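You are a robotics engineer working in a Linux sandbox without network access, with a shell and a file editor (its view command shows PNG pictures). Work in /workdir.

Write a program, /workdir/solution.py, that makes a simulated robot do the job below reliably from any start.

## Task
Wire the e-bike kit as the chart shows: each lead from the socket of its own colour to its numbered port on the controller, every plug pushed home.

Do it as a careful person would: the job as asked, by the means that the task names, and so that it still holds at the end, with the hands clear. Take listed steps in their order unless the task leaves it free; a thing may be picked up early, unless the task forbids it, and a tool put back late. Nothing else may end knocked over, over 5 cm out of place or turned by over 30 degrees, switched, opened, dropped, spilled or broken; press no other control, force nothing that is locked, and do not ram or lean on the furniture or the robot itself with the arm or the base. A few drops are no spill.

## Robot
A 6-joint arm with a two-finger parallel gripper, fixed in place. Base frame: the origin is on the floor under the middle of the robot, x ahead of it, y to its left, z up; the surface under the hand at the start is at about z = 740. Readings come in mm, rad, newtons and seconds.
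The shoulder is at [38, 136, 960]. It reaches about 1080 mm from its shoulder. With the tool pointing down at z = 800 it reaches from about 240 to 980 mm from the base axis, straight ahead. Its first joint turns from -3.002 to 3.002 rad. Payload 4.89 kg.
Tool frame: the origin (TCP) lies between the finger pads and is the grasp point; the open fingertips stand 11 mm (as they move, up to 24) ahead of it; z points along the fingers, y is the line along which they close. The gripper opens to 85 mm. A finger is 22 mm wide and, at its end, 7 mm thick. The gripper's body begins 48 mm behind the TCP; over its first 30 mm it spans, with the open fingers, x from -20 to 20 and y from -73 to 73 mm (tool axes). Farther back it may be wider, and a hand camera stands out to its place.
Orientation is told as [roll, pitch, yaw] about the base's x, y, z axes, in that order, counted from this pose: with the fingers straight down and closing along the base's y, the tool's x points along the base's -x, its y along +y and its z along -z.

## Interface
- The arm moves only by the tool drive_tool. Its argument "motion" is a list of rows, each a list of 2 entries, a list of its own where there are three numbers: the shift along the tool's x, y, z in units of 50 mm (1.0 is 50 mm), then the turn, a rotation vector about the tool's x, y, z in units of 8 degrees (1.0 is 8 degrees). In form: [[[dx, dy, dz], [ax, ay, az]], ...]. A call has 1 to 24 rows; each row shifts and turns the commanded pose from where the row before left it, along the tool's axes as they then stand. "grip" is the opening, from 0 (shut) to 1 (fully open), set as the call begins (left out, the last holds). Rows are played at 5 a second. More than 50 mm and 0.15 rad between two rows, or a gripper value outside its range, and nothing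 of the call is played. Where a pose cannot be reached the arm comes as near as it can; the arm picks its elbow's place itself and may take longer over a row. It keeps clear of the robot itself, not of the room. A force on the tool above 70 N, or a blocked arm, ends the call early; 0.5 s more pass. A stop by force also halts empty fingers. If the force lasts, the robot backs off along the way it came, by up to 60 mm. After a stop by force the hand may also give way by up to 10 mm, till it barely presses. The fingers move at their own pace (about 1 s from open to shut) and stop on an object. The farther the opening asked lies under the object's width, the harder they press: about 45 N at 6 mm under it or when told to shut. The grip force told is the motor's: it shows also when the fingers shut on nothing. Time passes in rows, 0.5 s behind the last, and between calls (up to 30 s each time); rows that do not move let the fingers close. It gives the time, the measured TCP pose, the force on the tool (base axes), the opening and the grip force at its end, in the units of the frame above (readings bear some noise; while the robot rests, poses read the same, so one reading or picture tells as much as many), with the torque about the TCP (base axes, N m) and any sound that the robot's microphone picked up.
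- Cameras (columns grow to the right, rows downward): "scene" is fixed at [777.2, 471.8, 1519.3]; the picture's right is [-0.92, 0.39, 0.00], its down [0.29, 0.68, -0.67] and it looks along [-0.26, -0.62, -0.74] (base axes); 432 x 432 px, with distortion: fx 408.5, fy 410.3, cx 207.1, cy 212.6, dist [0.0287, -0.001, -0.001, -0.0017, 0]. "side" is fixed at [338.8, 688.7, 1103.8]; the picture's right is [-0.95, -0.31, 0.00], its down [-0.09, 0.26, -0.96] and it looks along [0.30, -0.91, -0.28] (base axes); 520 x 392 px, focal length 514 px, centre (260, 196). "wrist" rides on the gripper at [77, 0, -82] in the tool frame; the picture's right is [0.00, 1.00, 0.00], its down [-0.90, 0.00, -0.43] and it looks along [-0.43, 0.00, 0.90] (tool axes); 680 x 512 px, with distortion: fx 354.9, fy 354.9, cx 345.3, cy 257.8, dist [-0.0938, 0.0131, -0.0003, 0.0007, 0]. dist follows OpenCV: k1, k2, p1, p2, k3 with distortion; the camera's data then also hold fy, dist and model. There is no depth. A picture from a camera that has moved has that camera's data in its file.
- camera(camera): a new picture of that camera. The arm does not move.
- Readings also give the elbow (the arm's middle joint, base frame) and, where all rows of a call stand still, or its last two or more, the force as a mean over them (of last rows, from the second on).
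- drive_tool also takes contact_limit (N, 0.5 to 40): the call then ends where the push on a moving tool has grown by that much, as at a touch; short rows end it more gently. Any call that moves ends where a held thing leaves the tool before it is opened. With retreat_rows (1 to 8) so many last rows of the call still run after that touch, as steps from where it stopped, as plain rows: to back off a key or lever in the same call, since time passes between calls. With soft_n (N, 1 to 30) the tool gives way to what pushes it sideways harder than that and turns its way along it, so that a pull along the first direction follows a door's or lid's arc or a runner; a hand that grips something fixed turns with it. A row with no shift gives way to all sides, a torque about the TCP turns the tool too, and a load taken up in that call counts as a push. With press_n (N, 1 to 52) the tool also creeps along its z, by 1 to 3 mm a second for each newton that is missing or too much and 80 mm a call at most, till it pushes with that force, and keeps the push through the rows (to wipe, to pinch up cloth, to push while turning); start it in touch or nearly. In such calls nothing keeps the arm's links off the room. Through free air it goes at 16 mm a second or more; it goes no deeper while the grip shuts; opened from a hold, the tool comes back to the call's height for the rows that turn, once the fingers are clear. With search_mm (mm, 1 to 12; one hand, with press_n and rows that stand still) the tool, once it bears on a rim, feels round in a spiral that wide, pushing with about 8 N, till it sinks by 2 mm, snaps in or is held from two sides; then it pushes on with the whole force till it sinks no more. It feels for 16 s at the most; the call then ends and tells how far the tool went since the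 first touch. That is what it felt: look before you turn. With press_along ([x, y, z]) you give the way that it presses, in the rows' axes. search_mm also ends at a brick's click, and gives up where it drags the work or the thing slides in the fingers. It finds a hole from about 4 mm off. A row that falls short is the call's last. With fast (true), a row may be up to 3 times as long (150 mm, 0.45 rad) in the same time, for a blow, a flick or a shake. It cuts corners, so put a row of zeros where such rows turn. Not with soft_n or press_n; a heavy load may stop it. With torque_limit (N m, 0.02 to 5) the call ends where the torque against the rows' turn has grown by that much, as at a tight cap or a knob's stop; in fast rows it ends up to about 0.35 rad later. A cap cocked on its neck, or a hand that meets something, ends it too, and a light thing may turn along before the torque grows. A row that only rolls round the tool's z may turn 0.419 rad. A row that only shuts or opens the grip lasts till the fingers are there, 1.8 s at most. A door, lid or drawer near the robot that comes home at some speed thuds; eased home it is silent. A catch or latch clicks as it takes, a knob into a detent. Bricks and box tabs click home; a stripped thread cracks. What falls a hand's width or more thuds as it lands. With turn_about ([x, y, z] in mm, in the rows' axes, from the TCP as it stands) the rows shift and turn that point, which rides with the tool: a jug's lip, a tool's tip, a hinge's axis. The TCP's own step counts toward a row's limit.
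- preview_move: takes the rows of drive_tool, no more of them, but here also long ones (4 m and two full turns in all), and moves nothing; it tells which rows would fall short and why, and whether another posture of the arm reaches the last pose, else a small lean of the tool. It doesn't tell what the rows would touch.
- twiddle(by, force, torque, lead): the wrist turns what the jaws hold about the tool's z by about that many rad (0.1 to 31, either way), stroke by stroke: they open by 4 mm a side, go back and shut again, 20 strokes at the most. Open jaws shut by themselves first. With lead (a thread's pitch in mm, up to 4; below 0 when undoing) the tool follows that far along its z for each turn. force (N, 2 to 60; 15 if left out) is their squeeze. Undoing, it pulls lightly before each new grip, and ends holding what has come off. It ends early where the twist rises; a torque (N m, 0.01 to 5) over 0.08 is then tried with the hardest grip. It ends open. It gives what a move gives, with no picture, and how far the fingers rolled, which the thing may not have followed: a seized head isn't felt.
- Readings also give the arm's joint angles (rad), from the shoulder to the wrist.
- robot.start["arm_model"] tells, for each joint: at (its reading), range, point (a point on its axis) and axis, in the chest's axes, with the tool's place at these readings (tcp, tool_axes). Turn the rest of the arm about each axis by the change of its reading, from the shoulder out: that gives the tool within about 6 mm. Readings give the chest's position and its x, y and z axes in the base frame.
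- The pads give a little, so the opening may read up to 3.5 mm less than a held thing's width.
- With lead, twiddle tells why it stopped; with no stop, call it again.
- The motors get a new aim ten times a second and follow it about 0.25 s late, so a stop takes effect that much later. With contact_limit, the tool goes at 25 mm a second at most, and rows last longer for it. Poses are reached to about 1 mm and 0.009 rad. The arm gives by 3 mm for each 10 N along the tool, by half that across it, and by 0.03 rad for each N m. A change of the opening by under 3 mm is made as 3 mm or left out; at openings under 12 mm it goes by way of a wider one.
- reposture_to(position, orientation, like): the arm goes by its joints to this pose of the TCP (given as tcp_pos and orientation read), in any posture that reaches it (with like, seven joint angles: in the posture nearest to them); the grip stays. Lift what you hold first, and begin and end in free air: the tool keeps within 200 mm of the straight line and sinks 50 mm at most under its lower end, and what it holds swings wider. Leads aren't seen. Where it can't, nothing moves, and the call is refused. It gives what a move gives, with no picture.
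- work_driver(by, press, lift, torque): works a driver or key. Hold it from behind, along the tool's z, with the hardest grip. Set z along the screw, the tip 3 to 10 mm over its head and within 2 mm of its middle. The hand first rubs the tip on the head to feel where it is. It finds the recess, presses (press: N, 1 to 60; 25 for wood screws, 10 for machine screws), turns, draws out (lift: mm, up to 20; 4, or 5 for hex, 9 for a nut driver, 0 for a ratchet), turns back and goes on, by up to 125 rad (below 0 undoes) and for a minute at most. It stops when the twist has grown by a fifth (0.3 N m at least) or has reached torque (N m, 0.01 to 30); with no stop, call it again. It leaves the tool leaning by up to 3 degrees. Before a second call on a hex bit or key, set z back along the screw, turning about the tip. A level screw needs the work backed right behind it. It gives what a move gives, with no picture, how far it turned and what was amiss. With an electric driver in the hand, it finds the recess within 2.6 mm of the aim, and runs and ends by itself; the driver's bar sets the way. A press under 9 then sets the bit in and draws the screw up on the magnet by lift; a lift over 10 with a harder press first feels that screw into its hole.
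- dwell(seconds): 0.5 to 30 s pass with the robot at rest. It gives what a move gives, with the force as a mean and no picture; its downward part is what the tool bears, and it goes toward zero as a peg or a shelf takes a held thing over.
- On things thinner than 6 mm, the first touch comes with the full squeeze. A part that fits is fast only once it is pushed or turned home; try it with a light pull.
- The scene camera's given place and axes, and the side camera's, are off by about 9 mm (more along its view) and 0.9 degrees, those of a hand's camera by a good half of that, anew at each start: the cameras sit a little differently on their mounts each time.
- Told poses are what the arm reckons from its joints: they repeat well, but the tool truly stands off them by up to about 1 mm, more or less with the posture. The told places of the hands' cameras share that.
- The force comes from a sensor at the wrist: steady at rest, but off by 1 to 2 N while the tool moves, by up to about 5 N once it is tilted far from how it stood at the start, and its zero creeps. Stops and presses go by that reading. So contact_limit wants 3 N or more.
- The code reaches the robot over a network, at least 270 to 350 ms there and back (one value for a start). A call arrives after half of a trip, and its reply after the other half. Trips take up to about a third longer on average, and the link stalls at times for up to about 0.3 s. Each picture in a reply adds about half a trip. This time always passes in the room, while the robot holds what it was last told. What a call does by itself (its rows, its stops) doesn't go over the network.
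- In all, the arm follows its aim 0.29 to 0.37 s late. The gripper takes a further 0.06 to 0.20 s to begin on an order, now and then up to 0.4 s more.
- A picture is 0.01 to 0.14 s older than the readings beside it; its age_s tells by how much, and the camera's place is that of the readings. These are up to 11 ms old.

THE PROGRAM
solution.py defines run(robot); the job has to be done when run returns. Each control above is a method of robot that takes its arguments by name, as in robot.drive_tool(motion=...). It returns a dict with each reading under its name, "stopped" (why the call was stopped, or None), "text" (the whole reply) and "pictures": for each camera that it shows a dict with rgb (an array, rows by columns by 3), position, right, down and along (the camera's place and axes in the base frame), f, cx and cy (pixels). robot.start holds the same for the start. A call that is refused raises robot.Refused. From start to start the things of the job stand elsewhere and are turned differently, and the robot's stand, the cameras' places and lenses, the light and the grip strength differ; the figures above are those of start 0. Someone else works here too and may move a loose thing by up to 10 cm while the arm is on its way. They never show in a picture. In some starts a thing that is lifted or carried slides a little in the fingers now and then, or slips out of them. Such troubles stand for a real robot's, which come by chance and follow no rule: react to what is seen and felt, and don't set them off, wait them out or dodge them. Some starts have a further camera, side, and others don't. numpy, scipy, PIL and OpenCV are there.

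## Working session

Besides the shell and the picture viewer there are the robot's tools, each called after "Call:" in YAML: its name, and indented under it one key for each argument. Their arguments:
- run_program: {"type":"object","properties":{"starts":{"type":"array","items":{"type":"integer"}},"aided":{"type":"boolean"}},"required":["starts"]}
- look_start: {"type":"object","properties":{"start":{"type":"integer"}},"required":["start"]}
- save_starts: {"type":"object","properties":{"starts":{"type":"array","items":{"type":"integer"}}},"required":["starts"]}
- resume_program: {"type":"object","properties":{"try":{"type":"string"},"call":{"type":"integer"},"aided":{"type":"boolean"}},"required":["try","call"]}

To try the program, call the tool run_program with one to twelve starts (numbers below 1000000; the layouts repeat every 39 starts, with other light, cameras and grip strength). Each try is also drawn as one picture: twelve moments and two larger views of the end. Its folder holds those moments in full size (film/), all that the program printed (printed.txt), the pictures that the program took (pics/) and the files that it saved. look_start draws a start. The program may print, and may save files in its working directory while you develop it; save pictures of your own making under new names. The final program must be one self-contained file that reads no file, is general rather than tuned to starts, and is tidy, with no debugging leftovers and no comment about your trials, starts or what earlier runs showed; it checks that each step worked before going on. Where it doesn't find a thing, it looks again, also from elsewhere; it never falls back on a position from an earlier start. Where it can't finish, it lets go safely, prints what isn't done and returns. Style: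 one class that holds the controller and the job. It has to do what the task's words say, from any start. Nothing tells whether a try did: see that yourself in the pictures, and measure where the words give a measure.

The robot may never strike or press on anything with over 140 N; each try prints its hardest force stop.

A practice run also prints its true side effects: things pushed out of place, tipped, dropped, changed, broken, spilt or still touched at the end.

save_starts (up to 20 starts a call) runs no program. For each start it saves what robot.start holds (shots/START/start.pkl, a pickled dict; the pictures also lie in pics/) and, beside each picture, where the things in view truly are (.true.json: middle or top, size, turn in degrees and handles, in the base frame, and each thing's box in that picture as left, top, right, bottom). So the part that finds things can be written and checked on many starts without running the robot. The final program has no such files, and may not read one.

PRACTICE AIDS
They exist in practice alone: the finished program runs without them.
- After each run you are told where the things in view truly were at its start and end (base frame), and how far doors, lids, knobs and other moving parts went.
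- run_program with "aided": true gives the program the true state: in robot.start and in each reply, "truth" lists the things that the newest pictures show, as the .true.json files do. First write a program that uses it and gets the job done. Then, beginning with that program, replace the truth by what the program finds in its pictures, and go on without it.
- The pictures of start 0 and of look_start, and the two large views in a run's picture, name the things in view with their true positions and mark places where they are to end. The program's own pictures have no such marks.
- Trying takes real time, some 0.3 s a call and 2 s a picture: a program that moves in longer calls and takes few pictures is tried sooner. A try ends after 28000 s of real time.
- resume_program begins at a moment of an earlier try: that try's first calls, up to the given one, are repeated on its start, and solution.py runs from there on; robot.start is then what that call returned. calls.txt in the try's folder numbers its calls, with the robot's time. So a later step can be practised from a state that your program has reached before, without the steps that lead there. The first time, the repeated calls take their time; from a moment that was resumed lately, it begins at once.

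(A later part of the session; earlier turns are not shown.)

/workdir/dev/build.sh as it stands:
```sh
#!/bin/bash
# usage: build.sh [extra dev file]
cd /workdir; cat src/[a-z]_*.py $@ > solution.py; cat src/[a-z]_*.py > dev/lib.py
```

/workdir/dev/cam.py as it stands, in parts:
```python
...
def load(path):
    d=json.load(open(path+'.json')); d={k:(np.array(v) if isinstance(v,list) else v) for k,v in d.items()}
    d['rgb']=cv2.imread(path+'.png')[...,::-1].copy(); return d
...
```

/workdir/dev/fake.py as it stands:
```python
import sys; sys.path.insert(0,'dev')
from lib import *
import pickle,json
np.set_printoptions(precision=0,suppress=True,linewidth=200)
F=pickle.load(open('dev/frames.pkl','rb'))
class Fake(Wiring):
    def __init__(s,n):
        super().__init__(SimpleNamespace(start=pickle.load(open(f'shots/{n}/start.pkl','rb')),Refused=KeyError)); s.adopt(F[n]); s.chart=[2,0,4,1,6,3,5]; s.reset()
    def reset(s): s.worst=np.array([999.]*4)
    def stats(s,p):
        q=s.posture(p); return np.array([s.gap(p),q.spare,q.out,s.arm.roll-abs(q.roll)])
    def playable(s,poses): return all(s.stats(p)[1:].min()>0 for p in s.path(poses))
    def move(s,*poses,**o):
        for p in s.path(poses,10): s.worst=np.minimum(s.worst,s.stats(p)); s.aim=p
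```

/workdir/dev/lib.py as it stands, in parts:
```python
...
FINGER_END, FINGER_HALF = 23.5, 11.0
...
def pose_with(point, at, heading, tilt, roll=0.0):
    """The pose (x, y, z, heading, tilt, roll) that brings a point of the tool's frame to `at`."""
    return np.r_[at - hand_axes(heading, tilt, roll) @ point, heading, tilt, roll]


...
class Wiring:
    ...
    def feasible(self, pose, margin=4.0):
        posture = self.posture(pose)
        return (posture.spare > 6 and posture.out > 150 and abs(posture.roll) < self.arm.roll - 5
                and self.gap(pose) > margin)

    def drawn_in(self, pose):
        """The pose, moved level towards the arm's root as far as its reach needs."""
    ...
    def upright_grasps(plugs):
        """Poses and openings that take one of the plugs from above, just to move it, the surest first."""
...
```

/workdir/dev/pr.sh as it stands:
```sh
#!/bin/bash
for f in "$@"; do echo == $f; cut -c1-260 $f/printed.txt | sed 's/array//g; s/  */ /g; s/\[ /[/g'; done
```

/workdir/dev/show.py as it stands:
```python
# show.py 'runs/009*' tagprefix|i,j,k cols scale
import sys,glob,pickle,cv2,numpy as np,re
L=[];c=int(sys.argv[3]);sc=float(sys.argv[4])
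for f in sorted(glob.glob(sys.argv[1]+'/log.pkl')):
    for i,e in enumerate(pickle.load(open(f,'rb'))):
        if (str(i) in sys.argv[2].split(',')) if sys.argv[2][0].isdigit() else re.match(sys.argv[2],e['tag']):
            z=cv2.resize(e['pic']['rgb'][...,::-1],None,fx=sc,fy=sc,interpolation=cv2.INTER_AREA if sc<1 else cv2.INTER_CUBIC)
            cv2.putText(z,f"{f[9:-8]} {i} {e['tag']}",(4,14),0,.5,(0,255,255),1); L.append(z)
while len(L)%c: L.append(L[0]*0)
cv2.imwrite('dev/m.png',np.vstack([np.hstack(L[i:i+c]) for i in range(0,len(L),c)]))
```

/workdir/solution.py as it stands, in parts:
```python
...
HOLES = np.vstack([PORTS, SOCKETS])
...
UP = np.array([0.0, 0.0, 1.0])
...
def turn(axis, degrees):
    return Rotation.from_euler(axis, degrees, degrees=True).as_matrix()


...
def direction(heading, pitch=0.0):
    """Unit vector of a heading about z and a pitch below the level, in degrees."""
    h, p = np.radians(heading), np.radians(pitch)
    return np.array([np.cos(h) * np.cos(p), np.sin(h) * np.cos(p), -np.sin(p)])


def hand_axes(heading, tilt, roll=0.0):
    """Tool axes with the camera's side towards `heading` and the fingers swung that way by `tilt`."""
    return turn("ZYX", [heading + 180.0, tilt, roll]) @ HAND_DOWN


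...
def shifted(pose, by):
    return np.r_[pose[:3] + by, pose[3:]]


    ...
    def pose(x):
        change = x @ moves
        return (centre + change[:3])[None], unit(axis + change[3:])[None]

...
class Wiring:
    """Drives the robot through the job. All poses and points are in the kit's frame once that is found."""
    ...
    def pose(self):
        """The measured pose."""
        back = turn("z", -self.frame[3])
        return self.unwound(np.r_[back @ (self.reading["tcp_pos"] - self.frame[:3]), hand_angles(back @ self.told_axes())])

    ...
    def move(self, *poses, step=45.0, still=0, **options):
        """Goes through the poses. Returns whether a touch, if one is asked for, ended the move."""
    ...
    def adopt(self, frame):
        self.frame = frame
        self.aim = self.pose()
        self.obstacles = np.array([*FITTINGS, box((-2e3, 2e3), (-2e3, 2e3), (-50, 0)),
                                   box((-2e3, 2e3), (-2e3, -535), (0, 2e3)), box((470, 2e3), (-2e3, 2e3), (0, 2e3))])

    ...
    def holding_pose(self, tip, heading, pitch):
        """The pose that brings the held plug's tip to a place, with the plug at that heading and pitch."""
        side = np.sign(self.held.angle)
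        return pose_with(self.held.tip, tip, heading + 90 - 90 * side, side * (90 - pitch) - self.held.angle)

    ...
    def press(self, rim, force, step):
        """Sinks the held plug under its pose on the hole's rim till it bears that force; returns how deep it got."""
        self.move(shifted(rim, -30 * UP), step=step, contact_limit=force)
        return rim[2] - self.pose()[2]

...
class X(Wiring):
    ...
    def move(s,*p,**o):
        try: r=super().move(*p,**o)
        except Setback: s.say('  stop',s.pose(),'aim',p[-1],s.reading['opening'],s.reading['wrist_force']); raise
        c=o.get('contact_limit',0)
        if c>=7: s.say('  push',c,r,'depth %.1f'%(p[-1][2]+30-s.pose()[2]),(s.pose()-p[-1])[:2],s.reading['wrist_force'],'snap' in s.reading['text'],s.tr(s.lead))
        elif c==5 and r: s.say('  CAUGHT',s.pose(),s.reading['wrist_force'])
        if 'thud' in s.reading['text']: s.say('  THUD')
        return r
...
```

```bash
cd /workdir && dev/pr.sh runs/012_start7 | sed -n 3,52p | cut -c1-200; dev/pr.sh runs/012_start30 | grep -E "over" | cut -c1-200
```

```text
[59 p11] red [-67.7 -204.3 5.5] h117 p-0 s0.99 c1 [8. 8.] [-103.2 -222.6 5.5] h117 p-0 s0.99 c-1 [8. 8.] [([-104, -222, 5], 90), ([-69, -203, 5], 90)]
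[75 p11] held [-60.4 -218.6 71.7 116.8 55. -0.3] [9.1 0. 42.6] 35.1 11.8 c 1
[91 p12] over 2 170 [([-114, -59, 12], 62), ([1, 31, 77], 0)]
[96 p12] push 7 True depth 0.5 [-0.2 -0.1] [0.4, 0.3, 1.6] False [([-113, -59, 12], 62), ([0, 31, 69], 1)]
[101 p12] push 7 True depth 0.9 [0.3 -0.1] [0.1, 0.1, 1.9] False [([-113, -59, 11], 63), ([4, 32, 69], 1)]
[106 p12] push 7 True depth 0.6 [-0.2 -0.3] [1.0, 0.0, 2.4] False [([-113, -59, 11], 63), ([-3, 32, 69], 1)]
[111 p12] push 7 True depth 3.2 [-0.1 -0. ] [0.4, 0.1, 1.8] False [([-113, -58, 11], 62), ([0, 31, 66], 1)]
[114 p12] push 20 True depth 10.1 [-0.3 -0.4] [0.9, -0.2, 2.4] True [([-113, -58, 11], 62), ([0, 31, 59], 1)]
[128 p14] red [-112.5 -58.5 12.6] h-179 p28 s1.00 c-1 [8. 8.] [([-113, -58, 12], 62), ([0, 31, 59], 1)]
[142 p14] held [-104.9 -58.3 82.1 181.3 26.5 0. ] [12.2 0. 40.4] 35.1 12.5 c 1
[153 p15] over 7 260 [([106, 157, 66], 1), ([0, 31, 59], 1)]
[157 p15] push 7 True depth 0.4 [-0. -0.8] [-0.4, -1.1, 3.3] False [([105, 156, 57], 1), ([0, 31, 59], 1)]
[162 p15] push 7 True depth 1.1 [-0.5 -0.1] [0.0, -0.4, 2.7] False [([105, 160, 57], 1), ([0, 31, 59], 1)]
[167 p15] push 7 True depth 1.5 [0.4 0.2] [-0.5, -0.3, 2.7] False [([105, 154, 56], 1), ([0, 31, 59], 1)]
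[172 p15] push 7 True depth 1.0 [-0.7 -0.3] [-2.7, 0.0, 4.7] False [([104, 157, 57], 1), ([0, 31, 59], 1)]
[177 p15] push 7 True depth 1.1 [0.6 -0.3] [-0.4, -0.3, 3.7] False [([107, 163, 57], 1), ([0, 31, 59], 1)]
[182 p15] push 7 True depth 1.0 [-0. -0.3] [-0.1, -0.4, 3.7] False [([104, 151, 57], 1), ([0, 31, 59], 1)]
Setback: the plug did not go in.
[182 p16] recover [101.6 136.7 73.1 260.2 -35.2 -0.1] 12.5
[184 p16] lay [-120 -60]
[207 p18] red [-77.9 -41.6 16.2] h140 p44 s0.90 c-1 [8. 8.] [([-78, -41, 16], 48), ([0, 31, 59], 0)]
[216 p20] red [-77.7 -41.4 15.9] h140 p41 s0.99 c-1 [8. 8.] [7.2 34.9 38.4] h-158 p-53 s0.79 c1 [8. 8.] [([-78, -41, 16], 48), ([0, 31, 59], 0)]
[230 p20] held [-75.2 -43.5 86.5 140.2 14.3 -0. ] [12. 0. 40.7] 35.0 11.8 c 1
[241 p21] over 7 260 [([106, 156, 67], 1), ([0, 31, 59], 0)]
[246 p21] push 7 True depth 1.5 [-0.8 -0.5] [-2.9, -1.4, 3.8] False [([104, 156, 57], 1), ([0, 31, 59], 0)]
[251 p21] push 7 True depth 1.4 [0.7 -0.4] [0.1, -0.6, 3.1] False [([106, 159, 57], 1), ([0, 31, 59], 0)]
[257 p21] push 7 True depth 2.9 [-0.3 1.9] [-0.5, 2.1, 2.6] False [([104, 155, 55], 2), ([0, 31, 59], 0)]
[262 p21] push 20 True depth 10.8 [-0.9 0.2] [-2.4, 3.2, 7.0] True [([104, 155, 47], 2), ([0, 31, 59], 0)]
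[275 p23] green [48.9 246.7 5.5] h-82 p-0 s0.95 c1 [8. 8.] [88.4 252. 5.5] h-83 p-0 s0.91 c-1 [8. 8.] [([49, 246, 5], 90), ([88, 252, 5], 90)]
[290 p23] held [47.2 262.8 71.8 277.3 55. -0. ] [9.1 0. 42.7] 35.1 11.8 c 1
[308 p24] over 0 170 [([0, 95, 78], 3), ([-115, 22, 11], 62)]
[314 p24] push 7 True depth 4.4 [0.4 -0.5] [0.2, -0.2, 0.1] False [([0, 95, 65], 3), ([-114, 22, 12], 62)]
[317 p24] push 20 True depth 10.0 [0.2 -0.6] [0.3, -0.9, 2.8] True [([0, 95, 59], 3), ([-113, 23, 12], 62)]
[330 p26] green [-113.3 22. 13.9] h175 p23 s0.89 c-1 [8. 8.] [([0, 95, 59], 2), ([-113, 23, 12], 62)]
[344 p26] held [-107.4 21.5 82.7 175.4 24.3 0. ] [13.8 0. 37. ] 43.0 12.5 c 1
[355 p27] over 8 260 [([0, 95, 59], 2), ([105, 108, 64], 4)]
[360 p27] push 7 True depth 0.7 [-0. -1.1] [-0.3, -1.1, 2.8] False [([0, 95, 59], 2), ([105, 105, 56], 4)]
[365 p27] push 7 True depth 0.7 [-0.1 -0.4] [-1.3, -0.4, 3.8] False [([0, 95, 59], 2), ([106, 109, 57], 5)]
[369 p27] push 7 True depth 0.6 [-0.2 0.4] [-2.1, 0.0, 2.5] False [([0, 95, 59], 2), ([104, 103, 57], 3)]
[374 p27] push 7 True depth 0.8 [0.9 -0.7] [-0.3, -0.2, 2.8] False [([0, 95, 59], 2), ([106, 105, 57], 3)]
[379 p27] push 7 True depth 0.6 [-0.7 0.2] [0.0, -0.5, 4.5] False [([0, 95, 59], 2), ([106, 112, 57], 2)]
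[384 p27] push 7 True depth 0.7 [-0.1 0. ] [-0.2, -0.6, 3.5] False [([0, 95, 59], 2), ([104, 100, 57], 3)]
Setback: the plug did not go in.
[384 p28] recover [101.2 83.2 69.8 259.9 -43.4 0.3] 12.5
[387 p28] lay [-120 -60]
[409 p30] green [-97.9 21.1 17.3] h142 p37 s0.86 c-1 [8. 8.] [([0, 95, 59], 2), ([-97, 22, 15], 52)]
[418 p32] green [-97.3 21.8 15.2] h141 p36 s0.96 c-1 [8. 8.] [([0, 95, 59], 2), ([-97, 22, 15], 52)]
[432 p32] held [-93.4 18.6 85.4 140.9 19.3 0. ] [11.8 0. 40.6] 35.0 12.2 c 1
[443 p33] over 8 260 [([-1, 95, 59], 1), ([105, 104, 65], 2)]
[449 p33] push 7 True depth 3.5 [-0.3 -0.1] [-0.4, -0.5, 3.2] False [([-1, 95, 59], 1), ([104, 104, 54], 1)]
[144 p16] over 2 170 [([-117, -55, 12], 64), ([1, 31, 76], 4)]
[187 p19] over 7 260 [([104, 155, 65], 1), ([1, 31, 60], 2)]
[215 p20] recover [101.4 137.6 74.5 259.9 -35. 0.1] 12.6
[271 p25] over 7 260 [([104, 156, 65], 1), ([0, 31, 60], 1)]
[325 p28] over 0 170 [([-1, 95, 76], 2), ([-116, 18, 12], 63)]
[369 p31] over 8 260 [([-1, 95, 60], 1), ([104, 104, 66], 1)]
[396 p32] recover [101. 82.9 69.8 259.6 -43.7 0.4] 12.6
[452 p37] over 8 260 [([-1, 95, 60], 1), ([105, 105, 64], 2)]
[555 p44] over 4 190 [([0, -33, 76], 2), ([-126, 59, 11], 66)]
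[599 p47] over 9 260 [([0, -33, 60], 1), ([105, 53, 66], 0)]
[652 p50] over 1 170 [([-2, 63, 76], 4), ([-162, -22, 10], 71)]
[696 p53] over 10 260 [([-1, 63, 60], 1), ([105, 0, 66], 1)]
[777 p60] recover [190.6 232.7 99.5 332.7 34.9 0. ] 85.1
[792 p63] recover [190.3 232.6 99.2 332.7 34.9 0. ] 85.1
[807 p66] recover [221.2 196.8 113. 352.5 25. -0.1] 85.1
[822 p69] recover [190.8 232.6 100.7 332.9 35.1 0. ] 85.1
[836 p72] recover [190.5 233. 100.7 332.9 35.1 0. ] 85.1
[850 p75] recover [191.5 232.8 101.3 332.9 35.1 0. ] 85.1
[902 p78] over 3 170 
[946 p81] over 12 260 
[999 p84] over 5 190 
[1054 p87] over 13 260 
[1090 p93] recover [187.8 232.3 99. 333.7 34.5 0.3] 84.7
[1104 p96] recover [187.4 232.8 98.5 333.3 34.3 0.2] 84.7
[1118 p99] recover [187.5 233. 99.1 333.3 34.4 0.2] 84.7
[1132 p102] recover [218.5 197.8 111.3 353.1 24.4 0. ] 84.7
[1146 p105] recover [188.1 233.4 99.6 333.3 34.5 0.2] 84.7
[1161 p108] recover [188.5 232.7 99. 333.3 34.5 0.2] 84.7
[1175 p111] recover [188. 233.1 100.1 333.3 34.5 0.2] 84.7
[1208 p117] recover [188.2 233.4 99.3 333.5 34.3 0.2] 84.7
[1223 p120] recover [188.5 233.5 99.4 333.5 34.3 0.2] 84.7
[1237 p123] recover [188.4 233.7 100.4 333.5 34.3 0.2] 84.7
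[1251 p126] recover [188.6 233.3 100.3 333.5 34.3 0.2] 84.7
[1265 p129] recover [188.9 233.8 100.6 333.5 34.3 0.2] 84.7
[1280 p132] recover [189.3 234.6 101.1 333.6 34.4 0.2] 84.7
[1294 p135] recover [189. 234.5 102.1 333.6 34.3 0.2] 84.7
```

```bash
cd /workdir && python3 dev/show.py 'runs/012_start7' 12,15,16,21,27,28 3 0.7
```

```text
(no output)
```

View /workdir/dev/m.png

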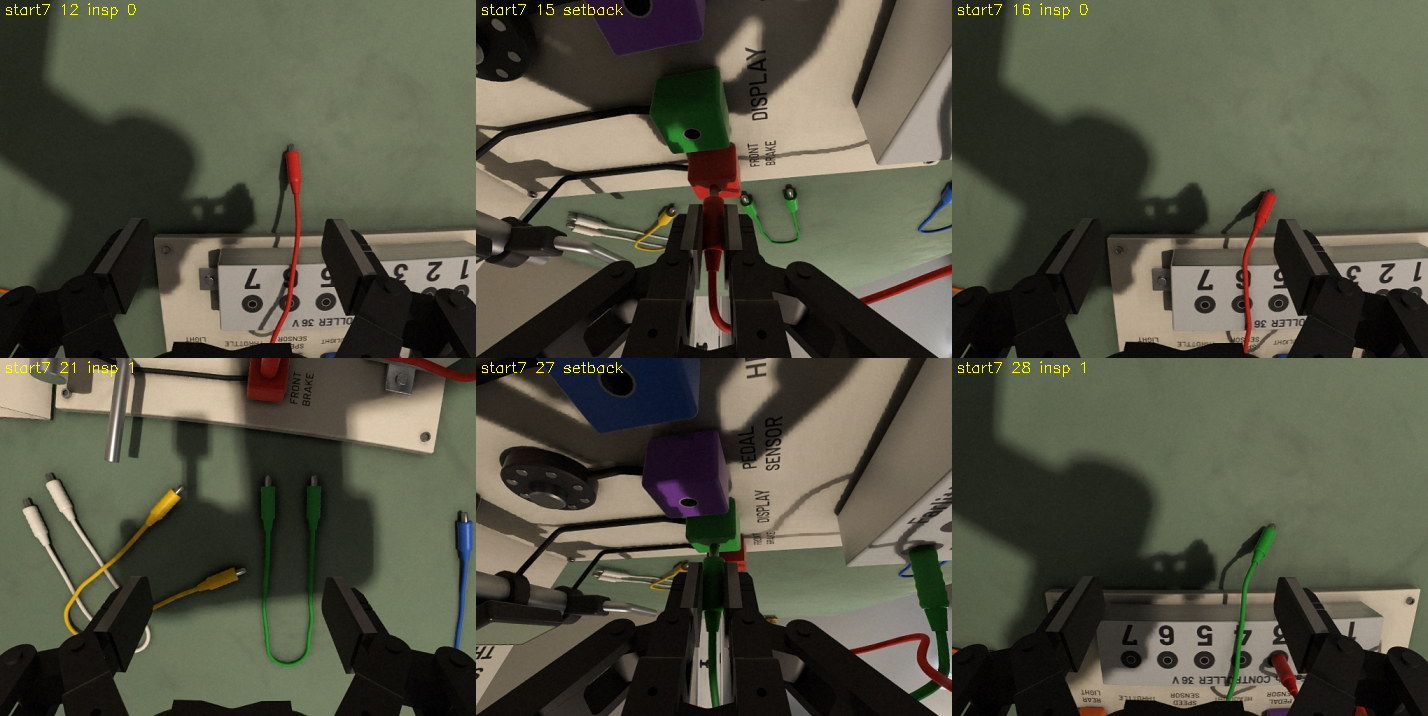

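```bash
cd /workdir && grep -c search_mm runs/*/calls.txt; ls runs/012_start7; sed -n 60,66p runs/012_start7/calls.txt | cut -c1-300; for f in runs/007_start0 runs/009_start0 runs/009_start10 runs/010_start0; do dev/pr.sh $f | grep -iE "search|felt|push|press" | head -12 | cut -c1-330; done
```

```text
runs/003_start0/calls.txt:0
runs/004_start0/calls.txt:0
runs/005_start0/calls.txt:0
runs/006_start1/calls.txt:0
runs/006_start13/calls.txt:0
runs/006_start22/calls.txt:0
runs/006_start5/calls.txt:0
runs/006_start7/calls.txt:0
runs/006_start9/calls.txt:0
runs/007_start0/calls.txt:0
runs/008_start0/calls.txt:0
runs/008_start13/calls.txt:0
runs/008_start20/calls.txt:0
runs/008_start22/calls.txt:0
runs/008_start35/calls.txt:0
runs/008_start38/calls.txt:0
runs/008_start7/calls.txt:0
runs/008_start9/calls.txt:0
runs/009_start0/calls.txt:0
runs/009_start10/calls.txt:0
runs/009_start2/calls.txt:0
runs/009_start8/calls.txt:0
runs/010_start0/calls.txt:0
runs/010_start13/calls.txt:0
runs/010_start2/calls.txt:0
runs/010_start22/calls.txt:0
runs/011_start13/calls.txt:0
runs/011_start16/calls.txt:0
runs/011_start30/calls.txt:0
runs/011_start7/calls.txt:0
runs/012_start13/calls.txt:0
runs/012_start16/calls.txt:0
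runs/012_start30/calls.txt:0
runs/012_start7/calls.txt:0
calls.txt
film
film.png
log.pkl
pics
printed.txt
solution.py
60 125.3 s camera
61 127.5 s drive_tool
62 127.9 s camera
63 130.7 s preview_move
64 131.1 s preview_move
65 134.6 s drive_tool
66 138.1 s drive_tool
search tip [-1.2 4.9 -5.5] F [1.08, -1.39, 6.74] [0.11, 0.2, 0.18] ([536.0, -114.0, 805.0], -89.0, 6) 11.8 94.7 ['the tool went since the first touch: [-4.1, -1.6, -5.1]', 'stopped in row 5: it sank and bears again, or is held from two sides; the commanded po
 push tip [0.2 1.5 -6.8] F [-2.75, 8.04, 31.56] [0.68, 0.26, 0.15] ([538.0, -114.0, 808.0], -89.0, 19) 11.8 104.7 []
 push tip [0.1 -0.2 -6.6] F [-3.18, 2.36, 32.68] [0.73, 0.25, 0.22] ([537.0, -121.0, 809.0], -89.0, 8) 11.8 118.4 []
 push tip [-0.1 1.3 -9.1] F [-3.02, 6.66, 25.61] [0.48, 0.22, 0.1] ([537.0, -110.0, 807.0], -89.0, 32) 11.8 132.1 []
 push tip [0.2 -0.4 -6.8] F [2.4, 2.35, 32.86] [0.78, 0.21, 0.31] ([537.0, -124.0, 809.0], -90.0, 8) 11.8 146.0 []
 push tip [-0.2 0.9 -10.2] F [-2.25, 3.79, 18.18] [0.13, 0.2, 0.08] ([537.0, -106.0, 804.0], -89.0, 42) 11.0 160.3 []
 push tip [0. 0.5 -9.1] F [-1.92, 2.73, 24.89] [0.48, 0.24, 0.18] ([537.0, -117.0, 808.0], -89.0, 23) 11.8 172.6 []
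[78 p11] push [0.5 -5. -8.2] [-1.3 0.1 33.4] False
[80 p11] push [1.9 1. -10.5] [-5.7 5.5 24.1] True
[125 p15] push [2. 1.7 -8. ] [-4.2 5.2 30.1] False
[182 p20] push [0. 0.2 -10.7] [-2.9 6.3 26.1] True
[227 p24] push [2.7 2.2 -11.5] [2.7 5.4 21.6] False
[104 p11] push 10 [5. 11.2 8.1 8.8 9.6 10.4 9.7 16.7 9.8 23.1]
[170 p14] push 14 [5.5 12.3 6.2 14.7 10.1 11.1 10.1 16.5 10.2 21.5]
[256 p18] push 14 [4.9 12.1 5.6 16.5 9.2 9.7 9.3 15.3 9.5 21.5]
[320 p21] push 14 [5.2 12.5 6.1 15.5 10.2 9.3 10.3 14.2 10.3 19.5]
[423 p27] push 14 [4.5 12.7 4.9 15.8 8.7 11.4 8.8 17.2 9. 20.8]
[488 p30] push 14 [4.6 10.1 5.5 13.5 8.6 10.5 9.9 13.3 10. 17.5 10. 23.2]
[554 p34] push 12 [4.6 10.6 5.1 13.7 9.2 9.8 9.3 12.9 9.4 18.6 9.5 25.2]
[610 p37] push 14 [5.2 11.6 5.7 14.2 9.8 10.8 9.9 14.4 9.9 19.5]
[721 p43] push 12 [5.4 12.7 8.5 8.5 10. 11.5 10. 15.2 10.1 20.9]
[787 p46] push 14 [5.5 12.5 6.4 14.7 10. 10.1 10.4 13.8 10.4 18.9 10.5 25. ]
[903 p52] push 14 [4.8 12. 5.6 15.1 9.8 9.1 10. 14.3 10. 20.2]
[960 p55] push 14 [5. 11.2 5.8 14.3 9.9 9.8 10. 13.5 10. 19. ]
```

```bash
cd /workdir && for f in runs/011_start7 runs/011_start30; do dev/pr.sh $f | grep -B2 -A4 -E "push.* False" | cut -c1-200 | head -50; done
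```

```text
[1032 p84] held [-103.9 -13.1 81.5 181.8 21.6 0. ] [12.6 0. 40.7] 35.0 12.2 c 1
[1042 p85] over 13 260 
[1048 p85] push 20 True depth 1.9 [0. -0.5] [0.1, -1.4, 3.0] False 
[1053 p85] push 20 True depth 5.3 [1. -0.3] [0.4, -1.4, 4.3] False 
[1056 p85] push 26 True depth 6.2 [0.7 -0.7] [0.6, -1.2, 2.6] False 
[1062 p85] push 20 True depth 1.3 [-0.9 0.7] [-0.5, -1.0, 2.4] False 
[1067 p85] push 20 True depth 1.7 [-0.3 -0.3] [-0.3, -1.8, 3.7] False 
[1072 p85] push 20 True depth 1.5 [0.5 0.2] [0.0, -1.4, 3.3] False 
Setback: the plug did not go in.
[1072 p86] recover [102.4 -173.6 73. 259.9 -34.8 -0.2] 11.8
Traceback (most recent call last):
 File "solution.py", line 909, in wire
[209 p20] held [-111. 22.4 80.4 175.3 25. -0. ] [13.5 0. 38. ] 42.9 11.8 c -1
[220 p21] over 8 260 [([-1, 95, 60], 1), ([105, 103, 67], 4)]
[226 p21] push 20 True depth 5.8 [-0.9 -0.6] [-3.4, -2.7, 2.9] False [([-1, 95, 60], 1), ([104, 102, 52], 4)]
[229 p21] push 26 True depth 9.8 [-0.8 -0.2] [-6.3, -2.0, 6.2] True [([-1, 95, 60], 1), ([104, 103, 49], 4)]
[247 p23] purple [207.9 -280.7 6.9] h113 p-12 s0.98 c1 [8. 8.] [170.8 -295.2 6.6] h111 p-10 s0.97 c-1 [8. 8.] [([171, -294, 6], 90), ([207, -280, 6], 90)]
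[255 p25] purple [171.4 -294.4 8.7] h113 p8 s0.99 c-1 [8. 8.] [208. -280.1 8.6] h112 p7 s0.99 c1 [8. 8.] [([171, -294, 6], 90), ([207, -280, 6], 90)]
[270 p25] held [172.5 -297.2 75.6 113.3 0. 0. ] [26.4 0. 20.6] 82.1 11.5 c -1
--
[400 p33] held [-135.8 155.5 72.7 269.3 55.1 0. ] [8.9 0. 42.6] 34.9 11.5 c 1
[418 p34] over 1 170 [([-1, 65, 77], 9), ([-168, -10, 10], 73)]
[424 p34] push 20 True depth -0.0 [0.5 0.2] [-1.1, 0.5, -2.0] False [([-1, 64, 69], 13), ([-167, -9, 10], 75)]
[429 p34] push 20 True depth 0.4 [0.2 -0.3] [-0.8, 0.9, -2.7] False [([1, 63, 69], 18), ([-167, -8, 10], 75)]
[435 p34] push 20 True depth 2.4 [-0.2 -0.6] [-1.1, 1.2, -0.8] False [([-5, 64, 68], 25), ([-167, -7, 9], 76)]
[440 p34] push 20 True depth 3.6 [-0.3 0.4] [-1.2, 0.8, -2.2] False [([2, 64, 67], 31), ([-166, -5, 9], 78)]
[444 p34] push 26 True depth 6.5 [0.2 -0.3] [-0.7, 1.2, -0.6] False [([3, 63, 65], 39), ([-166, -5, 8], 78)]
[450 p34] push 20 True depth 6.6 [-1.1 0.9] [-1.5, 0.6, -1.3] False [([-9, 66, 65], 40), ([-167, -4, 9], 77)]
[454 p34] push 26 True depth 13.8 [2.7 -0.4] [-1.7, 0.7, -1.2] False [([-4, 65, 60], 57), ([-167, -4, 8], 79)]
Setback: the plug did not go in.
[454 p35] recover [-19. 67.5 72.3 169.7 -36.1 0.4] 11.5
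Traceback (most recent call last):
 File "solution.py", line 909, in wire
```

```bash
cd /workdir && sed -n 70,82p runs/012_start7/calls.txt; grep -n " 18[5-9]\.\| 19[0-2]\." runs/012_start30/calls.txt; python3 - <<'E'
import pickle,numpy as np
for f,i in (('012_start7',14),('012_start30',18)):
    e=pickle.load(open(f'runs/{f}/log.pkl','rb'))[i]; print(e['tag'],repr(e['frame']),e['held'],e['pose'])
E
cat > dev/x3.py <<'E'

import pickle
def run(robot):
    np.set_printoptions(precision=1,suppress=True,linewidth=250)
    s=Wiring(robot); e=pickle.loads(STATE); s.adopt(e['frame']); s.mount=e['mount']; s.held=e['held']; hole=7; h=260
    def tr(): return [(np.round((t['centre']-s.frame[:3])@turn('z',s.frame[3])).astype(int).tolist(),t['tilt']) for t in s.reading.get('truth',[]) if t['name']=='red plug' and t['centre'][0]>s.frame[0]+50]
    rim=s.holding_pose(HOLES[hole],h,90); A=np.array([direction(h),direction(h+90)])
    def to(o):
        spot=shifted(rim,np.array(o)@A); s.aim=s.pose()
        s.move(np.r_[s.aim[:2],spot[2]+5,spot[3:]],shifted(spot,3*UP),step=5,still=2); s.aim=s.pose(); return spot
    for a in (-1.6,-.8,0,.8,1.6,2.4):
        for b in (-1.6,-.8,0,.8,1.6):
            d=s.press(to((a,b)),7,step=1); print(A@(s.pose()-rim)[:3],'%.1f'%d,end=' | ')
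        print(tr())
    for o in [(0,0),(-1.5,0),(0,2),(0,-2),(3,0),(-3,0)]:
        spot=to(o); d=s.press(spot,4,step=1); t=s.reading['time']
        s.reading=robot.drive_tool(motion=[[[0,0,0],[0,0,0]]]*5,press_n=9,search_mm=4,press_along=(-UP@hand_axes(*spot[3:])).tolist())
        print(o,'%.1f'%d,A@(s.pose()-rim)[:3],'%.1f'%(rim-s.pose())[2],'t%.0f'%(s.reading['time']-t),s.reading['wrist_force'],tr(),s.reading['stopped'])
E
cat > dev/state.py <<'E'
import sys,pickle
e=pickle.load(open(f'runs/{sys.argv[1]}/log.pkl','rb'))[int(sys.argv[2])]; e.pop('pic'); e.pop('truth')
open('solution.py','a').write('\nSTATE='+repr(pickle.dumps(e))+'\n')
E
dev/build.sh dev/x3.py; python3 dev/state.py 012_start7 14
```

```text
70 148.6 s drive_tool
71 152.8 s drive_tool
72 153.1 s camera
73 155.1 s drive_tool
74 157.4 s drive_tool
75 159.4 s drive_tool
76 162.1 s drive_tool
77 164.3 s drive_tool
78 167.1 s drive_tool
79 169.1 s drive_tool
80 171.5 s drive_tool
81 173.7 s drive_tool
82 176.6 s drive_tool
89:89 187.1 s drive_tool
90:90 187.4 s camera
91:91 189.2 s drive_tool
92:92 191.5 s drive_tool
over 0 7 array([ 5.87131678e+02, -7.94764436e+01,  7.41437550e+02, -4.04069533e-01]) namespace(tip=array([12.15884255,  0.        , 40.41873358]), angle=np.float64(35.11167054407531), lead=0) [ 1.03163768e+02  1.42807535e+02  8.24624503e+01  2.60274386e+02
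 -3.51796086e+01 -1.71887339e-01]
over 0 7 array([ 7.37106585e+02, -2.93497598e+01,  7.40038746e+02, -5.27787637e-01]) namespace(tip=array([12.09120298,  0.        , 40.76049227]), angle=np.float64(35.027632092825264), lead=0) [102.48236213 142.79983482  81.76125442 260.22621694 -34.77853816
   0.        ]
```

Call:
resume_program:
  try: "012_start7"
  call: 71
  aided: true

```text
start 7: the program ran to its end; ended at 397 s after 78 calls; force stops 0; side effects: red lead a is still touched; picture: runs/013_start7/film.png
truly, at the start (base frame, mm): red lead middle [544.0, -376.0, 743.0]; red plug middle [482.0, -301.0, 746.0], turned 28.0 degrees; red plug middle [517.0, -282.0, 746.0], turned 28.0 degrees; green lead middle [645.0, 263.0, 743.0]; green plug middle [638.0, 166.0, 746.0], turned 8.0 degrees; green plug middle [677.0, 172.0, 746.0], turned 9.0 degrees; purple lead middle [761.0, -420.0, 743.0]; purple plug middle [768.0, -324.0, 746.0], turned -15.0 degrees; purple plug middle [807.0, -335.0, 746.0], turned -15.0 degrees; blue lead middle [438.0, 262.0, 743.0]; blue plug middle [447.0, 165.0, 746.0], turned 18.0 degrees; blue plug middle [485.0, 178.0, 746.0], turned 18.0 degrees; white lead middle [827.0, 279.0, 743.0]; white plug middle [866.0, 186.0, 746.0], turned 38.0 degrees; white plug middle [892.0, 213.0, 746.0], turned 28.0 degrees; yellow lead middle [809.0, 276.0, 746.0]
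truly, at the end (base frame, mm): red lead middle [624.0, 48.0, 837.0]; red plug middle [692.0, 75.0, 793.0], turned 81.0 degrees; red plug middle [587.0, -48.0, 800.0], turned -10.0 degrees; green lead middle [645.0, 263.0, 743.0]; green plug middle [638.0, 166.0, 746.0], turned 8.0 degrees; green plug middle [677.0, 172.0, 746.0], turned 9.0 degrees; purple lead middle [761.0, -420.0, 743.0]; purple plug middle [768.0, -324.0, 746.0], turned -15.0 degrees; purple plug middle [807.0, -335.0, 746.0], turned -15.0 degrees; blue lead middle [438.0, 262.0, 743.0]; blue plug middle [447.0, 165.0, 746.0], turned 18.0 degrees; blue plug middle [485.0, 178.0, 746.0], turned 18.0 degrees; white lead middle [827.0, 279.0, 743.0]; white plug middle [866.0, 186.0, 746.0], turned 38.0 degrees; white plug middle [892.0, 213.0, 746.0], turned 28.0 degrees; yellow lead middle [809.0, 276.0, 746.0]
[-1.  -1.2] 1.7 | [-1.5 -1.2] 3.8 | [-2.1 -0.8] 1.1 | [-0.7  1.8] 1.3 | [-1.4  0.8] 2.0 | [([106, 158, 56], 5)]
[-1.9 -1. ] 3.3 | [-1.2 -1.4] 3.6 | [-0.7 -0.5] 1.9 | [-0.   2.2] 1.1 | [-0.6  1.2] 1.9 | [([107, 157, 56], 4)]
[-0.5 -1.5] 4.4 | [ 0.1 -1.1] 3.9 | [ 0.3 -0.1] 1.0 | [-0.   1.1] 1.6 | [0.3 1.1] 1.8 | [([106, 156, 56], 2)]
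[ 0.  -1.1] 4.5 | [ 0.6 -1.1] 4.2 | [ 1.1 -0.6] 1.7 | [1.1 1.5] 1.8 | [1.2 1.4] 1.9 | [([106, 155, 56], 0)]
[ 1.3 -1.1] 5.0 | [ 1.1 -1.1] 3.9 | [ 1.6 -0.5] 4.3 | [2.1 1.7] 1.8 | [2.1 1.6] 1.8 | [([106, 154, 56], 1)]
[ 2.1 -1. ] 4.3 | [ 1.7 -0.7] 5.1 | [ 2.5 -0.9] 4.6 | [3.4 1.1] 2.2 | [2.6 0.7] 2.8 | [([106, 154, 56], 3)]
(0, 0) 2.3 [ 2.6 -0.5] 6.7 t12 [0.6, 0.4, 4.1] [([104, 155, 52], 4)] stopped in row 5: it sank and bears again, or is held from two sides; the commanded pose is now the measured one
(-1.5, 0) 1.8 [ 2.7 -0.3] 6.6 t9 [-0.7, -0.4, 3.8] [([104, 155, 52], 4)] stopped in row 5: it sank and bears again, or is held from two sides; the commanded pose is now the measured one
(0, 2) 1.9 [ 2.  -0.6] 6.3 t8 [-0.4, -0.8, 3.3] [([104, 155, 53], 3)] stopped in row 5: it sank and bears again, or is held from two sides; the commanded pose is now the measured one
(0, -2) 2.3 [2.4 0.1] 7.2 t18 [7.5, 5.0, 5.8] [([104, 155, 52], 3)] None
(3, 0) 1.8 [ 2.3 -0.9] 7.0 t9 [0.9, -1.5, 2.4] [([104, 155, 52], 3)] stopped in row 5: it sank and bears again, or is held from two sides; the commanded pose is now the measured one
(-3, 0) 1.9 [ 2.5 -0.1] 7.1 t11 [0.4, 0.6, 4.5] [([104, 155, 52], 3)] stopped in row 5: it sank and bears again, or is held from two sides; the commanded pose is now the measured one
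```

```bash
cd /workdir && ls shots/30 shots/30/pics; python3 -c "
import json,glob
for f in glob.glob('shots/30/pics/*true.json'):
    d=json.load(open(f)); print(f, [ (t['name']) for t in (d if isinstance(d,list) else d['things'])]); print((d if isinstance(d,list) else d['things'])[-2])
"; cat dev/reach.py | head -30; ls shots | wc -l
```

```text
shots/30:
pics
start.pkl

shots/30/pics:
000_scene.json
000_scene.png
000_scene.true.json
000_side.json
000_side.png
000_side.true.json
000_wrist.json
000_wrist.png
000_wrist.true.json
shots/30/pics/000_wrist.true.json ['red lead', 'red plug', 'red plug', 'green lead', 'green plug', 'green plug', 'purple lead', 'purple plug', 'purple plug', 'blue lead', 'blue plug', 'blue plug', 'white lead', 'white plug', 'white plug', 'yellow lead']
{'name': 'white plug', 'centre': [1053.0, 222.0, 746.0], 'size': [11.0, 11.0, 48.0], 'yaw': 4.0, 'tilt': 90, 'foot_top_z': [740.0, 751.0]}
shots/30/pics/000_side.true.json ['red lead', 'red plug', 'red plug', 'green lead', 'green plug', 'green plug', 'purple lead', 'purple plug', 'purple plug', 'blue lead', 'blue plug', 'blue plug', 'white lead', 'white plug', 'white plug', 'yellow lead']
{'name': 'white plug', 'centre': [1053.0, 222.0, 746.0], 'size': [11.0, 11.0, 48.0], 'yaw': 4.0, 'tilt': 90, 'foot_top_z': [740.0, 751.0], 'box': [63, 255, 79, 267]}
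shots/30/pics/000_scene.true.json ['red lead', 'red plug', 'red plug', 'green lead', 'green plug', 'green plug', 'purple lead', 'purple plug', 'purple plug', 'blue lead', 'blue plug', 'blue plug', 'white lead', 'white plug', 'white plug', 'yellow lead']
{'name': 'white plug', 'centre': [1053.0, 222.0, 746.0], 'size': [11.0, 11.0, 48.0], 'yaw': 4.0, 'tilt': 90, 'foot_top_z': [740.0, 751.0], 'box': [89, 208, 102, 218]}
import sys; sys.path.insert(0,'dev')
from lib import *
import json,pickle
st=pickle.load(open('shots/0/start.pkl','rb')); arm=arm_build(st); print(arm)
for s in (0,7,9):
    st=pickle.load(open(f'shots/{s}/start.pkl','rb'))
    print(arm_posture(arm,np.array(st['tcp_pos']),Rotation.from_euler('xyz',st['orientation']).as_matrix()@HAND_DOWN),np.degrees(st['joint angles']))
for s in range(39):
    T=json.load(open(f'shots/{s}/pics/000_scene.true.json'))['things']; o=f'{s} '
    for c,dy in (('white',-90),('purple',90)):
      for t in T:
        if t['name']==c+' plug':
            r=[]
            for tilt in (55,45,0,-20):
                R=hand_axes(t['yaw']+dy,tilt); p=np.r_[t['centre'][:2],740]-R@[-11*np.sign(tilt),0,23.5]; P=arm_posture(arm,p,R); r.append(int(P.spare))
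                if tilt==55: y=int(P.joints[:,1].min())
            o+=f"{c[0]}{r}"+(f'y{y} ' if dy>0 else ' ')
    print(o)
39
```

```bash
cd /workdir && cat > dev/t_far.py <<'E'
from fake import *
def plugs_of(n,c,w,shift=(0,0)):
    T=json.load(open(f'shots/{n}/pics/000_scene.true.json'))['things']
    L=[t for t in T if t['name']==c+' lead']; P=[]
    for t in T:
        if t['name']==c+' plug' and L:
            h=t['yaw']+90
            if direction(h)@(np.array(t['centre'])-L[0]['centre'])<0: h-=180
            ce=(t['centre']-w.frame[:3])@turn('z',w.frame[3]); ce[2]=5.5; h-=w.frame[3]; ce[:2]+=shift
            P.append(SimpleNamespace(centre=ce,heading=h,axis=direction(h),pitch=0,flat=True,curl=1,lanes={k:np.array([8.,8]) for k in (3,-9,12)}))
    return P
if __name__=='__main__':
  for n in range(39):
    w=Fake(n)
    f=w.frame.copy(); f[0]=round((f[0]-37)/50)*50+37; f[1]=round((f[1]+30)/50)*50-30; f[3]=0; w.adopt(f)
    o=[]
    for c in ('white','purple'):
        P=plugs_of(n,c,w)
        if not P: continue
        G=w.upright_grasps(P)
        i=next((i for i,g in enumerate(G) if w.feasible(g[1]) and w.feasible(w.drawn_in(shifted(g[1],50*UP)))),None)
        if i!=0: o+=[c,*[(p.centre[:2],int(p.heading)) for p in P],i,None if i is None else G[i][1]]
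    print(n,f[:2],*o)
E
python3 dev/t_far.py | sed 's/array//g'
```

```text
0 [ 537 -180]
1 [ 587 -180]
2 [ 637 -130] white (([221., 251.]), -89) (([261., 251.]), -89) 3 [221. 256.  26. -89.  15.   0.]
3 [ 587 -180] white (([263., 257.]), -66) (([300., 273.]), -65) 7 [299. 276.  24. 115.   0.   0.]
4 [537 -80]
5 [ 637 -230]
6 [587 -80]
7 [587 -80] white (([279., 266.]), -52) (([305., 293.]), -62) 6 [303. 298.  26. -62.  15.   0.]
8 [ 587 -130]
9 [ 587 -180] white (([204., 252.]), -115) (([240., 235.]), -115) 9 [ 207.  259.   26. -115.   30.    0.]
10 [ 537 -180]
11 [637 -30]
12 [ 537 -180]
13 [ 737 -130]
14 [ 637 -130]
15 [587 -30]
16 [ 537 -130]
17 [687 -80] white (([202., 265.]), -103) (([241., 255.]), -103) 3 [ 203.  270.   26. -103.   15.    0.]
18 [ 637 -180]
19 [737 -80]
20 [ 637 -230] white (([217., 251.]), -57) (([251., 272.]), -59) 6 [248. 276.  26. -59.  15.   0.]
21 [ 587 -180] white (([226., 246.]), -70) (([263., 259.]), -70) 13 [260. 266.  26. -70.  30.   0.]
22 [ 587 -180]
23 [737 -80] white (([276., 264.]), -64) (([313., 281.]), -64) 198 [268. 268.  28. -64.  30. -12.]
24 [587 -80]
25 [ 687 -180] white (([210., 259.]), -122) (([244., 238.]), -121) 29 [ 212.  264.   26. -107.   15.    0.]
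26 [687 -30] white (([282., 208.]), -63) (([318., 226.]), -63) None None
27 [ 637 -180] white (([222., 250.]), -81) (([262., 256.]), -81) 6 [261. 261.  26. -81.  15.   0.]
28 [737 -80] white (([233., 282.]), -67) (([270., 297.]), -67) 9 [230. 289.  26. -67.  30.   0.]
29 [ 637 -230]
30 [737 -30] white (([276., 250.]), -86) (([316., 252.]), -86) None None
31 [ 687 -130] white (([234., 248.]), -84) (([274., 252.]), -84) 6 [273. 257.  26. -84.  15.   0.] purple (([ 200., -271.]), 110) (([ 238., -258.]), 110) 2 [ 200. -272.   26.  110.  -15.    0.]
32 [687 -80] white (([245., 278.]), -65) (([282., 295.]), -65) 3 [243. 283.  26. -65.  15.   0.]
33 [587 -30]
34 [ 587 -230]
35 [ 637 -180]
36 [ 637 -130] white (([237., 235.]), -118) (([279., 234.]), -88) 9 [ 241.  242.   26. -118.   30.    0.]
37 [ 637 -180]
38 [587  20]
```

```bash
cd /workdir && python3 - <<'E'
import cv2,numpy as np,pickle
L=[]
for n in (26,30,23):
    a=pickle.load(open(f'shots/{n}/start.pkl','rb'))['pictures']['scene']['rgb'][...,::-1]
    L.append(cv2.resize(a[200:432,0:232],None,fx=2,fy=2,interpolation=cv2.INTER_CUBIC))
lg=pickle.load(open('runs/012_start30/log.pkl','rb'))
b=np.hstack([lg[i]['pic']['rgb'][...,::-1] for i in (53,58)])
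t=np.hstack(L); 
cv2.imwrite('dev/m.png',np.vstack([t[:,:1360],b]))
E
```

```text
(no output)
```

View /workdir/dev/m.png

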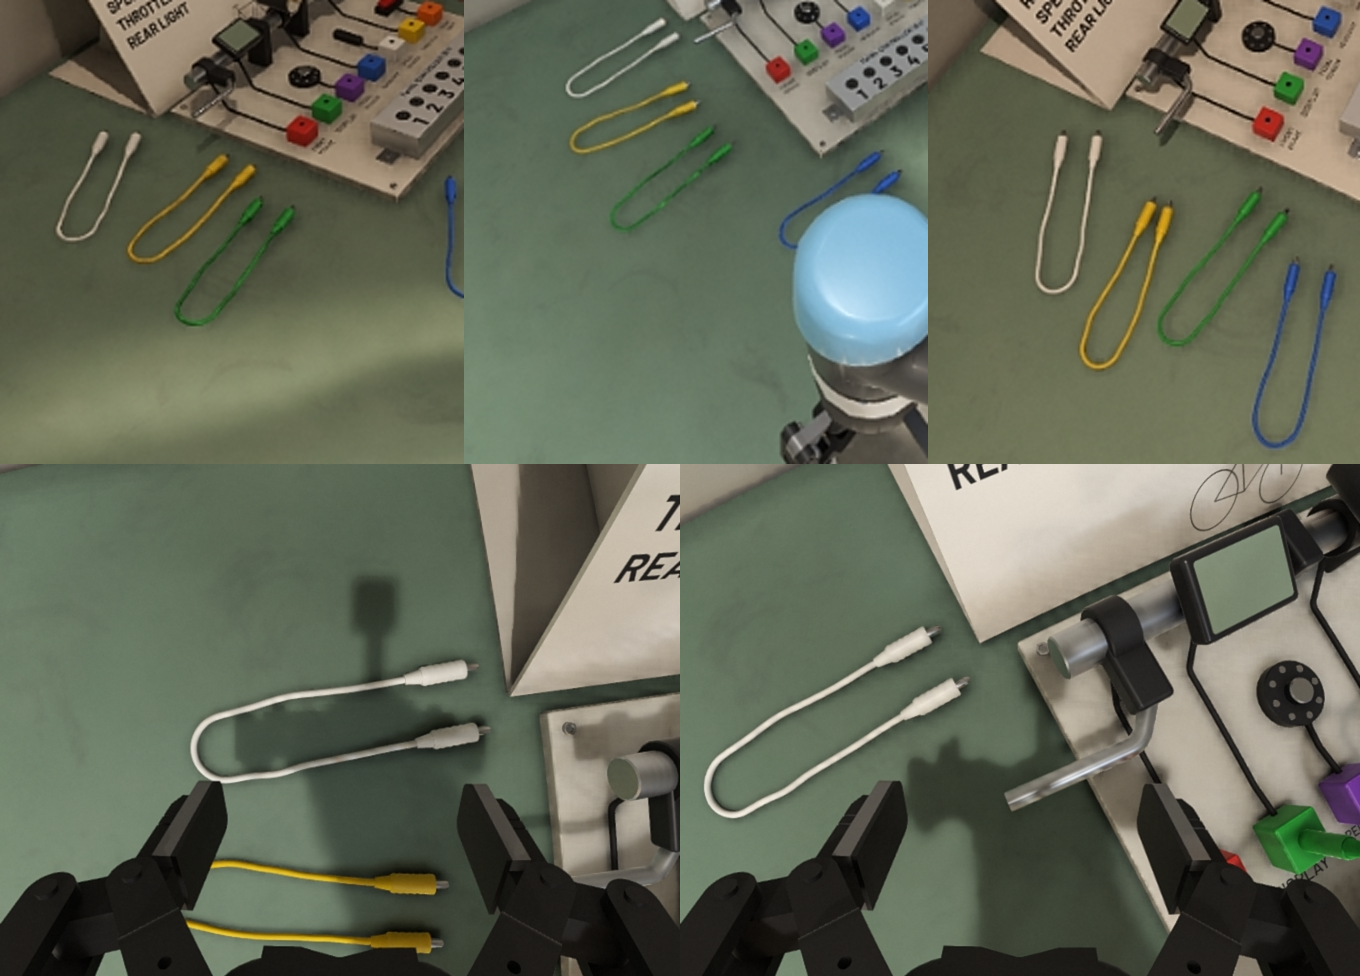

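```bash
cd /workdir && cat > dev/t_far2.py <<'E'
from t_far import *
for n,f in ((30,[737.1,-29.3,740,-0.5]),(23,[737,-80,740,0]),(26,[687,-80,740,0])):
    w=Fake(n); w.adopt(np.array(f,float)); print(n,w.arm.root)
    p=plugs_of(n,'white',w)[0]
    for flip in (0,180):
      for skew in (0,15,30,45):
        o=[]
        for tilt in np.array((15,30,45))*(1 if flip==0 else -1):
          for roll in np.array((0,-6,-12))*(1 if flip==0 else -1):
            pose=pose_with([-FINGER_HALF*np.clip(tilt/40,-1,1),0,FINGER_END],(p.centre-3*p.axis)*[1,1,0],p.heading+flip+skew,tilt,roll); st=w.stats(pose); o.append(f"{st[0]:.0f}/{st[1]:.0f}")
          o.append('|')
        print(' ',flip,skew,*o,int(st[3]))
E
python3 dev/t_far2.py
```

```text
30 [ 60.   0. 960.]
  0 0 6/-66 4/-38 2/-12 | 17/-81 14/-53 11/-27 | 19/-99 18/-71 17/-44 | 90
  0 15 -3/-49 -7/-21 -12/4 | 6/-48 2/-21 -1/3 | 17/-51 13/-26 9/-3 | 68
  0 30 -11/-32 -17/-7 -22/17 | -5/-17 -10/7 -16/29 | 5/-10 -0/12 -4/31 | 49
  0 45 -12/-17 -17/4 -22/25 | -15/10 -22/30 -22/49 | -8/25 -14/43 -22/60 | 33
  180 0 6/-66 4/-38 2/-12 | 17/-81 14/-53 11/-27 | 12/-99 11/-71 9/-44 | 79
  180 15 -3/-49 -7/-21 -12/4 | 6/-48 2/-21 -1/3 | 12/-51 11/-26 9/-3 | 101
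  180 30 -11/-32 -17/-7 -22/17 | -5/-17 -10/7 -16/29 | 5/-10 -0/12 -4/31 | 120
  180 45 -12/-17 -17/4 -22/25 | -15/10 -22/30 -22/49 | -8/25 -14/43 -22/60 | 136
23 [ 60.   0. 960.]
  0 0 4/-30 -2/-4 -7/21 | 13/-20 9/5 5/28 | 19/-17 18/6 14/27 | 56
  0 15 -6/-14 -14/9 -22/31 | 3/8 -4/30 -11/50 | 11/20 6/40 0/58 | 39
  0 30 -10/-1 -17/18 -22/35 | -9/33 -19/51 -22/66 | -1/52 -10/68 -19/83 | 24
  0 45 -5/9 -9/22 -11/34 | -18/52 -22/64 -22/75 | -18/78 -22/90 -22/99 | 11
  180 0 4/-30 -2/-4 -7/21 | 13/-20 9/5 5/28 | 12/-17 11/6 9/27 | 113
  180 15 -6/-14 -14/9 -22/31 | 3/8 -4/30 -11/50 | 11/20 6/40 0/58 | 130
  180 30 -10/-1 -17/18 -22/35 | -9/33 -19/51 -22/66 | -1/52 -10/68 -19/83 | 145
  180 45 -5/9 -9/22 -11/34 | -18/52 -22/64 -22/75 | -18/78 -22/90 -22/99 | 158
26 [ 60.  -0. 960.]
  0 0 -2/16 -8/42 -14/67 | 8/26 3/51 -2/74 | 17/30 12/52 8/73 | 55
  0 15 -8/32 -17/55 -22/76 | -3/55 -11/77 -18/96 | 5/67 -1/86 -7/104 | 38
  0 30 -6/45 -12/63 -16/81 | -16/79 -22/97 -22/112 | -8/98 -17/114 -22/129 | 23
  0 45 -4/55 -10/68 -11/79 | -16/98 -19/110 -18/120 | -22/124 -22/135 -22/145 | 10
  180 0 -1/16 -8/42 -14/67 | 8/26 3/51 -2/74 | 12/30 11/52 8/73 | 114
  180 15 -8/32 -17/55 -22/76 | -3/55 -11/77 -18/96 | 5/67 -1/86 -7/104 | 131
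  180 30 -6/45 -12/63 -16/81 | -16/79 -22/97 -22/112 | -8/98 -17/114 -22/129 | 146
  180 45 1/55 -2/68 -5/79 | -16/98 -19/110 -18/120 | -22/124 -22/135 -22/145 | 159
```

```bash
cd /workdir && cat dev/t_cover.py; python3 dev/show.py 'runs/012_start30' 9,10,37,38,41,75 3 0.7
```

```text
import sys,glob,time; sys.path.insert(0,'dev')
from lib import *
import pickle
N='red green purple blue white yellow orange'.split()
C=np.array([(0,0,255),(0,200,0),(200,0,200),(255,80,0),(200,200,200),(0,230,230),(0,120,255)])
def crossings(plans,lead):
    own=plans[lead]>.55; between=np.zeros_like(own)
    for reach,heading in itertools.product((5,8,12),range(0,180,12)):
        step=np.round(reach*direction(heading)[:2]).astype(int)
        between|=np.roll(own,step,(0,1))&np.roll(own,-step,(0,1))
    return ((plans>.55)&between&(plans[lead]<.3)).sum(axis=(1,2))
W=[]
for f in sorted(glob.glob(sys.argv[1]+'/log.pkl')):
    L=pickle.load(open(f,'rb')); done=set()
    for i,e in enumerate(L):
        if e['tag'][:4]=='insp' and e['tag'] not in done:
            done.add(e['tag']); lead=int(e['tag'][5]); V=[]
            for q in L[i:i+2]:
                v=make_view(q['pic'],q['mount'],q['frame']); v.pose=q['pose']; V.append(v)
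            s=SimpleNamespace(palette=e['pal']); maps=np.array([[Wiring.lead_map(s,v,l) for l in range(7)] for v in V])
            near=np.mean([v.pose[:3]+hand_axes(*v.pose[3:])@(EYE+215*turn('y',-17.5)@UP) for v in V],axis=0)
            g=level_grid(near-190,near+190,3); plans=np.max([[sample(v,m,g) for m in M] for v,M in zip(V,maps)],axis=0)
            c=crossings(plans,lead); im=np.clip(np.einsum('lxy,lc->xyc',plans,C),0,255).astype(np.uint8)[::-1,::-1]; im=cv2.resize(im,None,fx=.6,fy=.6,interpolation=cv2.INTER_AREA)
            cv2.putText(im,f'{f[5:-8]} {N[lead]}',(2,12),0,.4,(255,255,0)); cv2.putText(im,f'{c}',(2,26),0,.4,(255,255,0)); im[-1]=im[:,-1]=90; W.append(im)
while len(W)%8: W.append(W[0]*0)
cv2.imwrite('dev/m.png',np.vstack([np.hstack(W[i:i+8]) for i in range(0,len(W),8)]))
```

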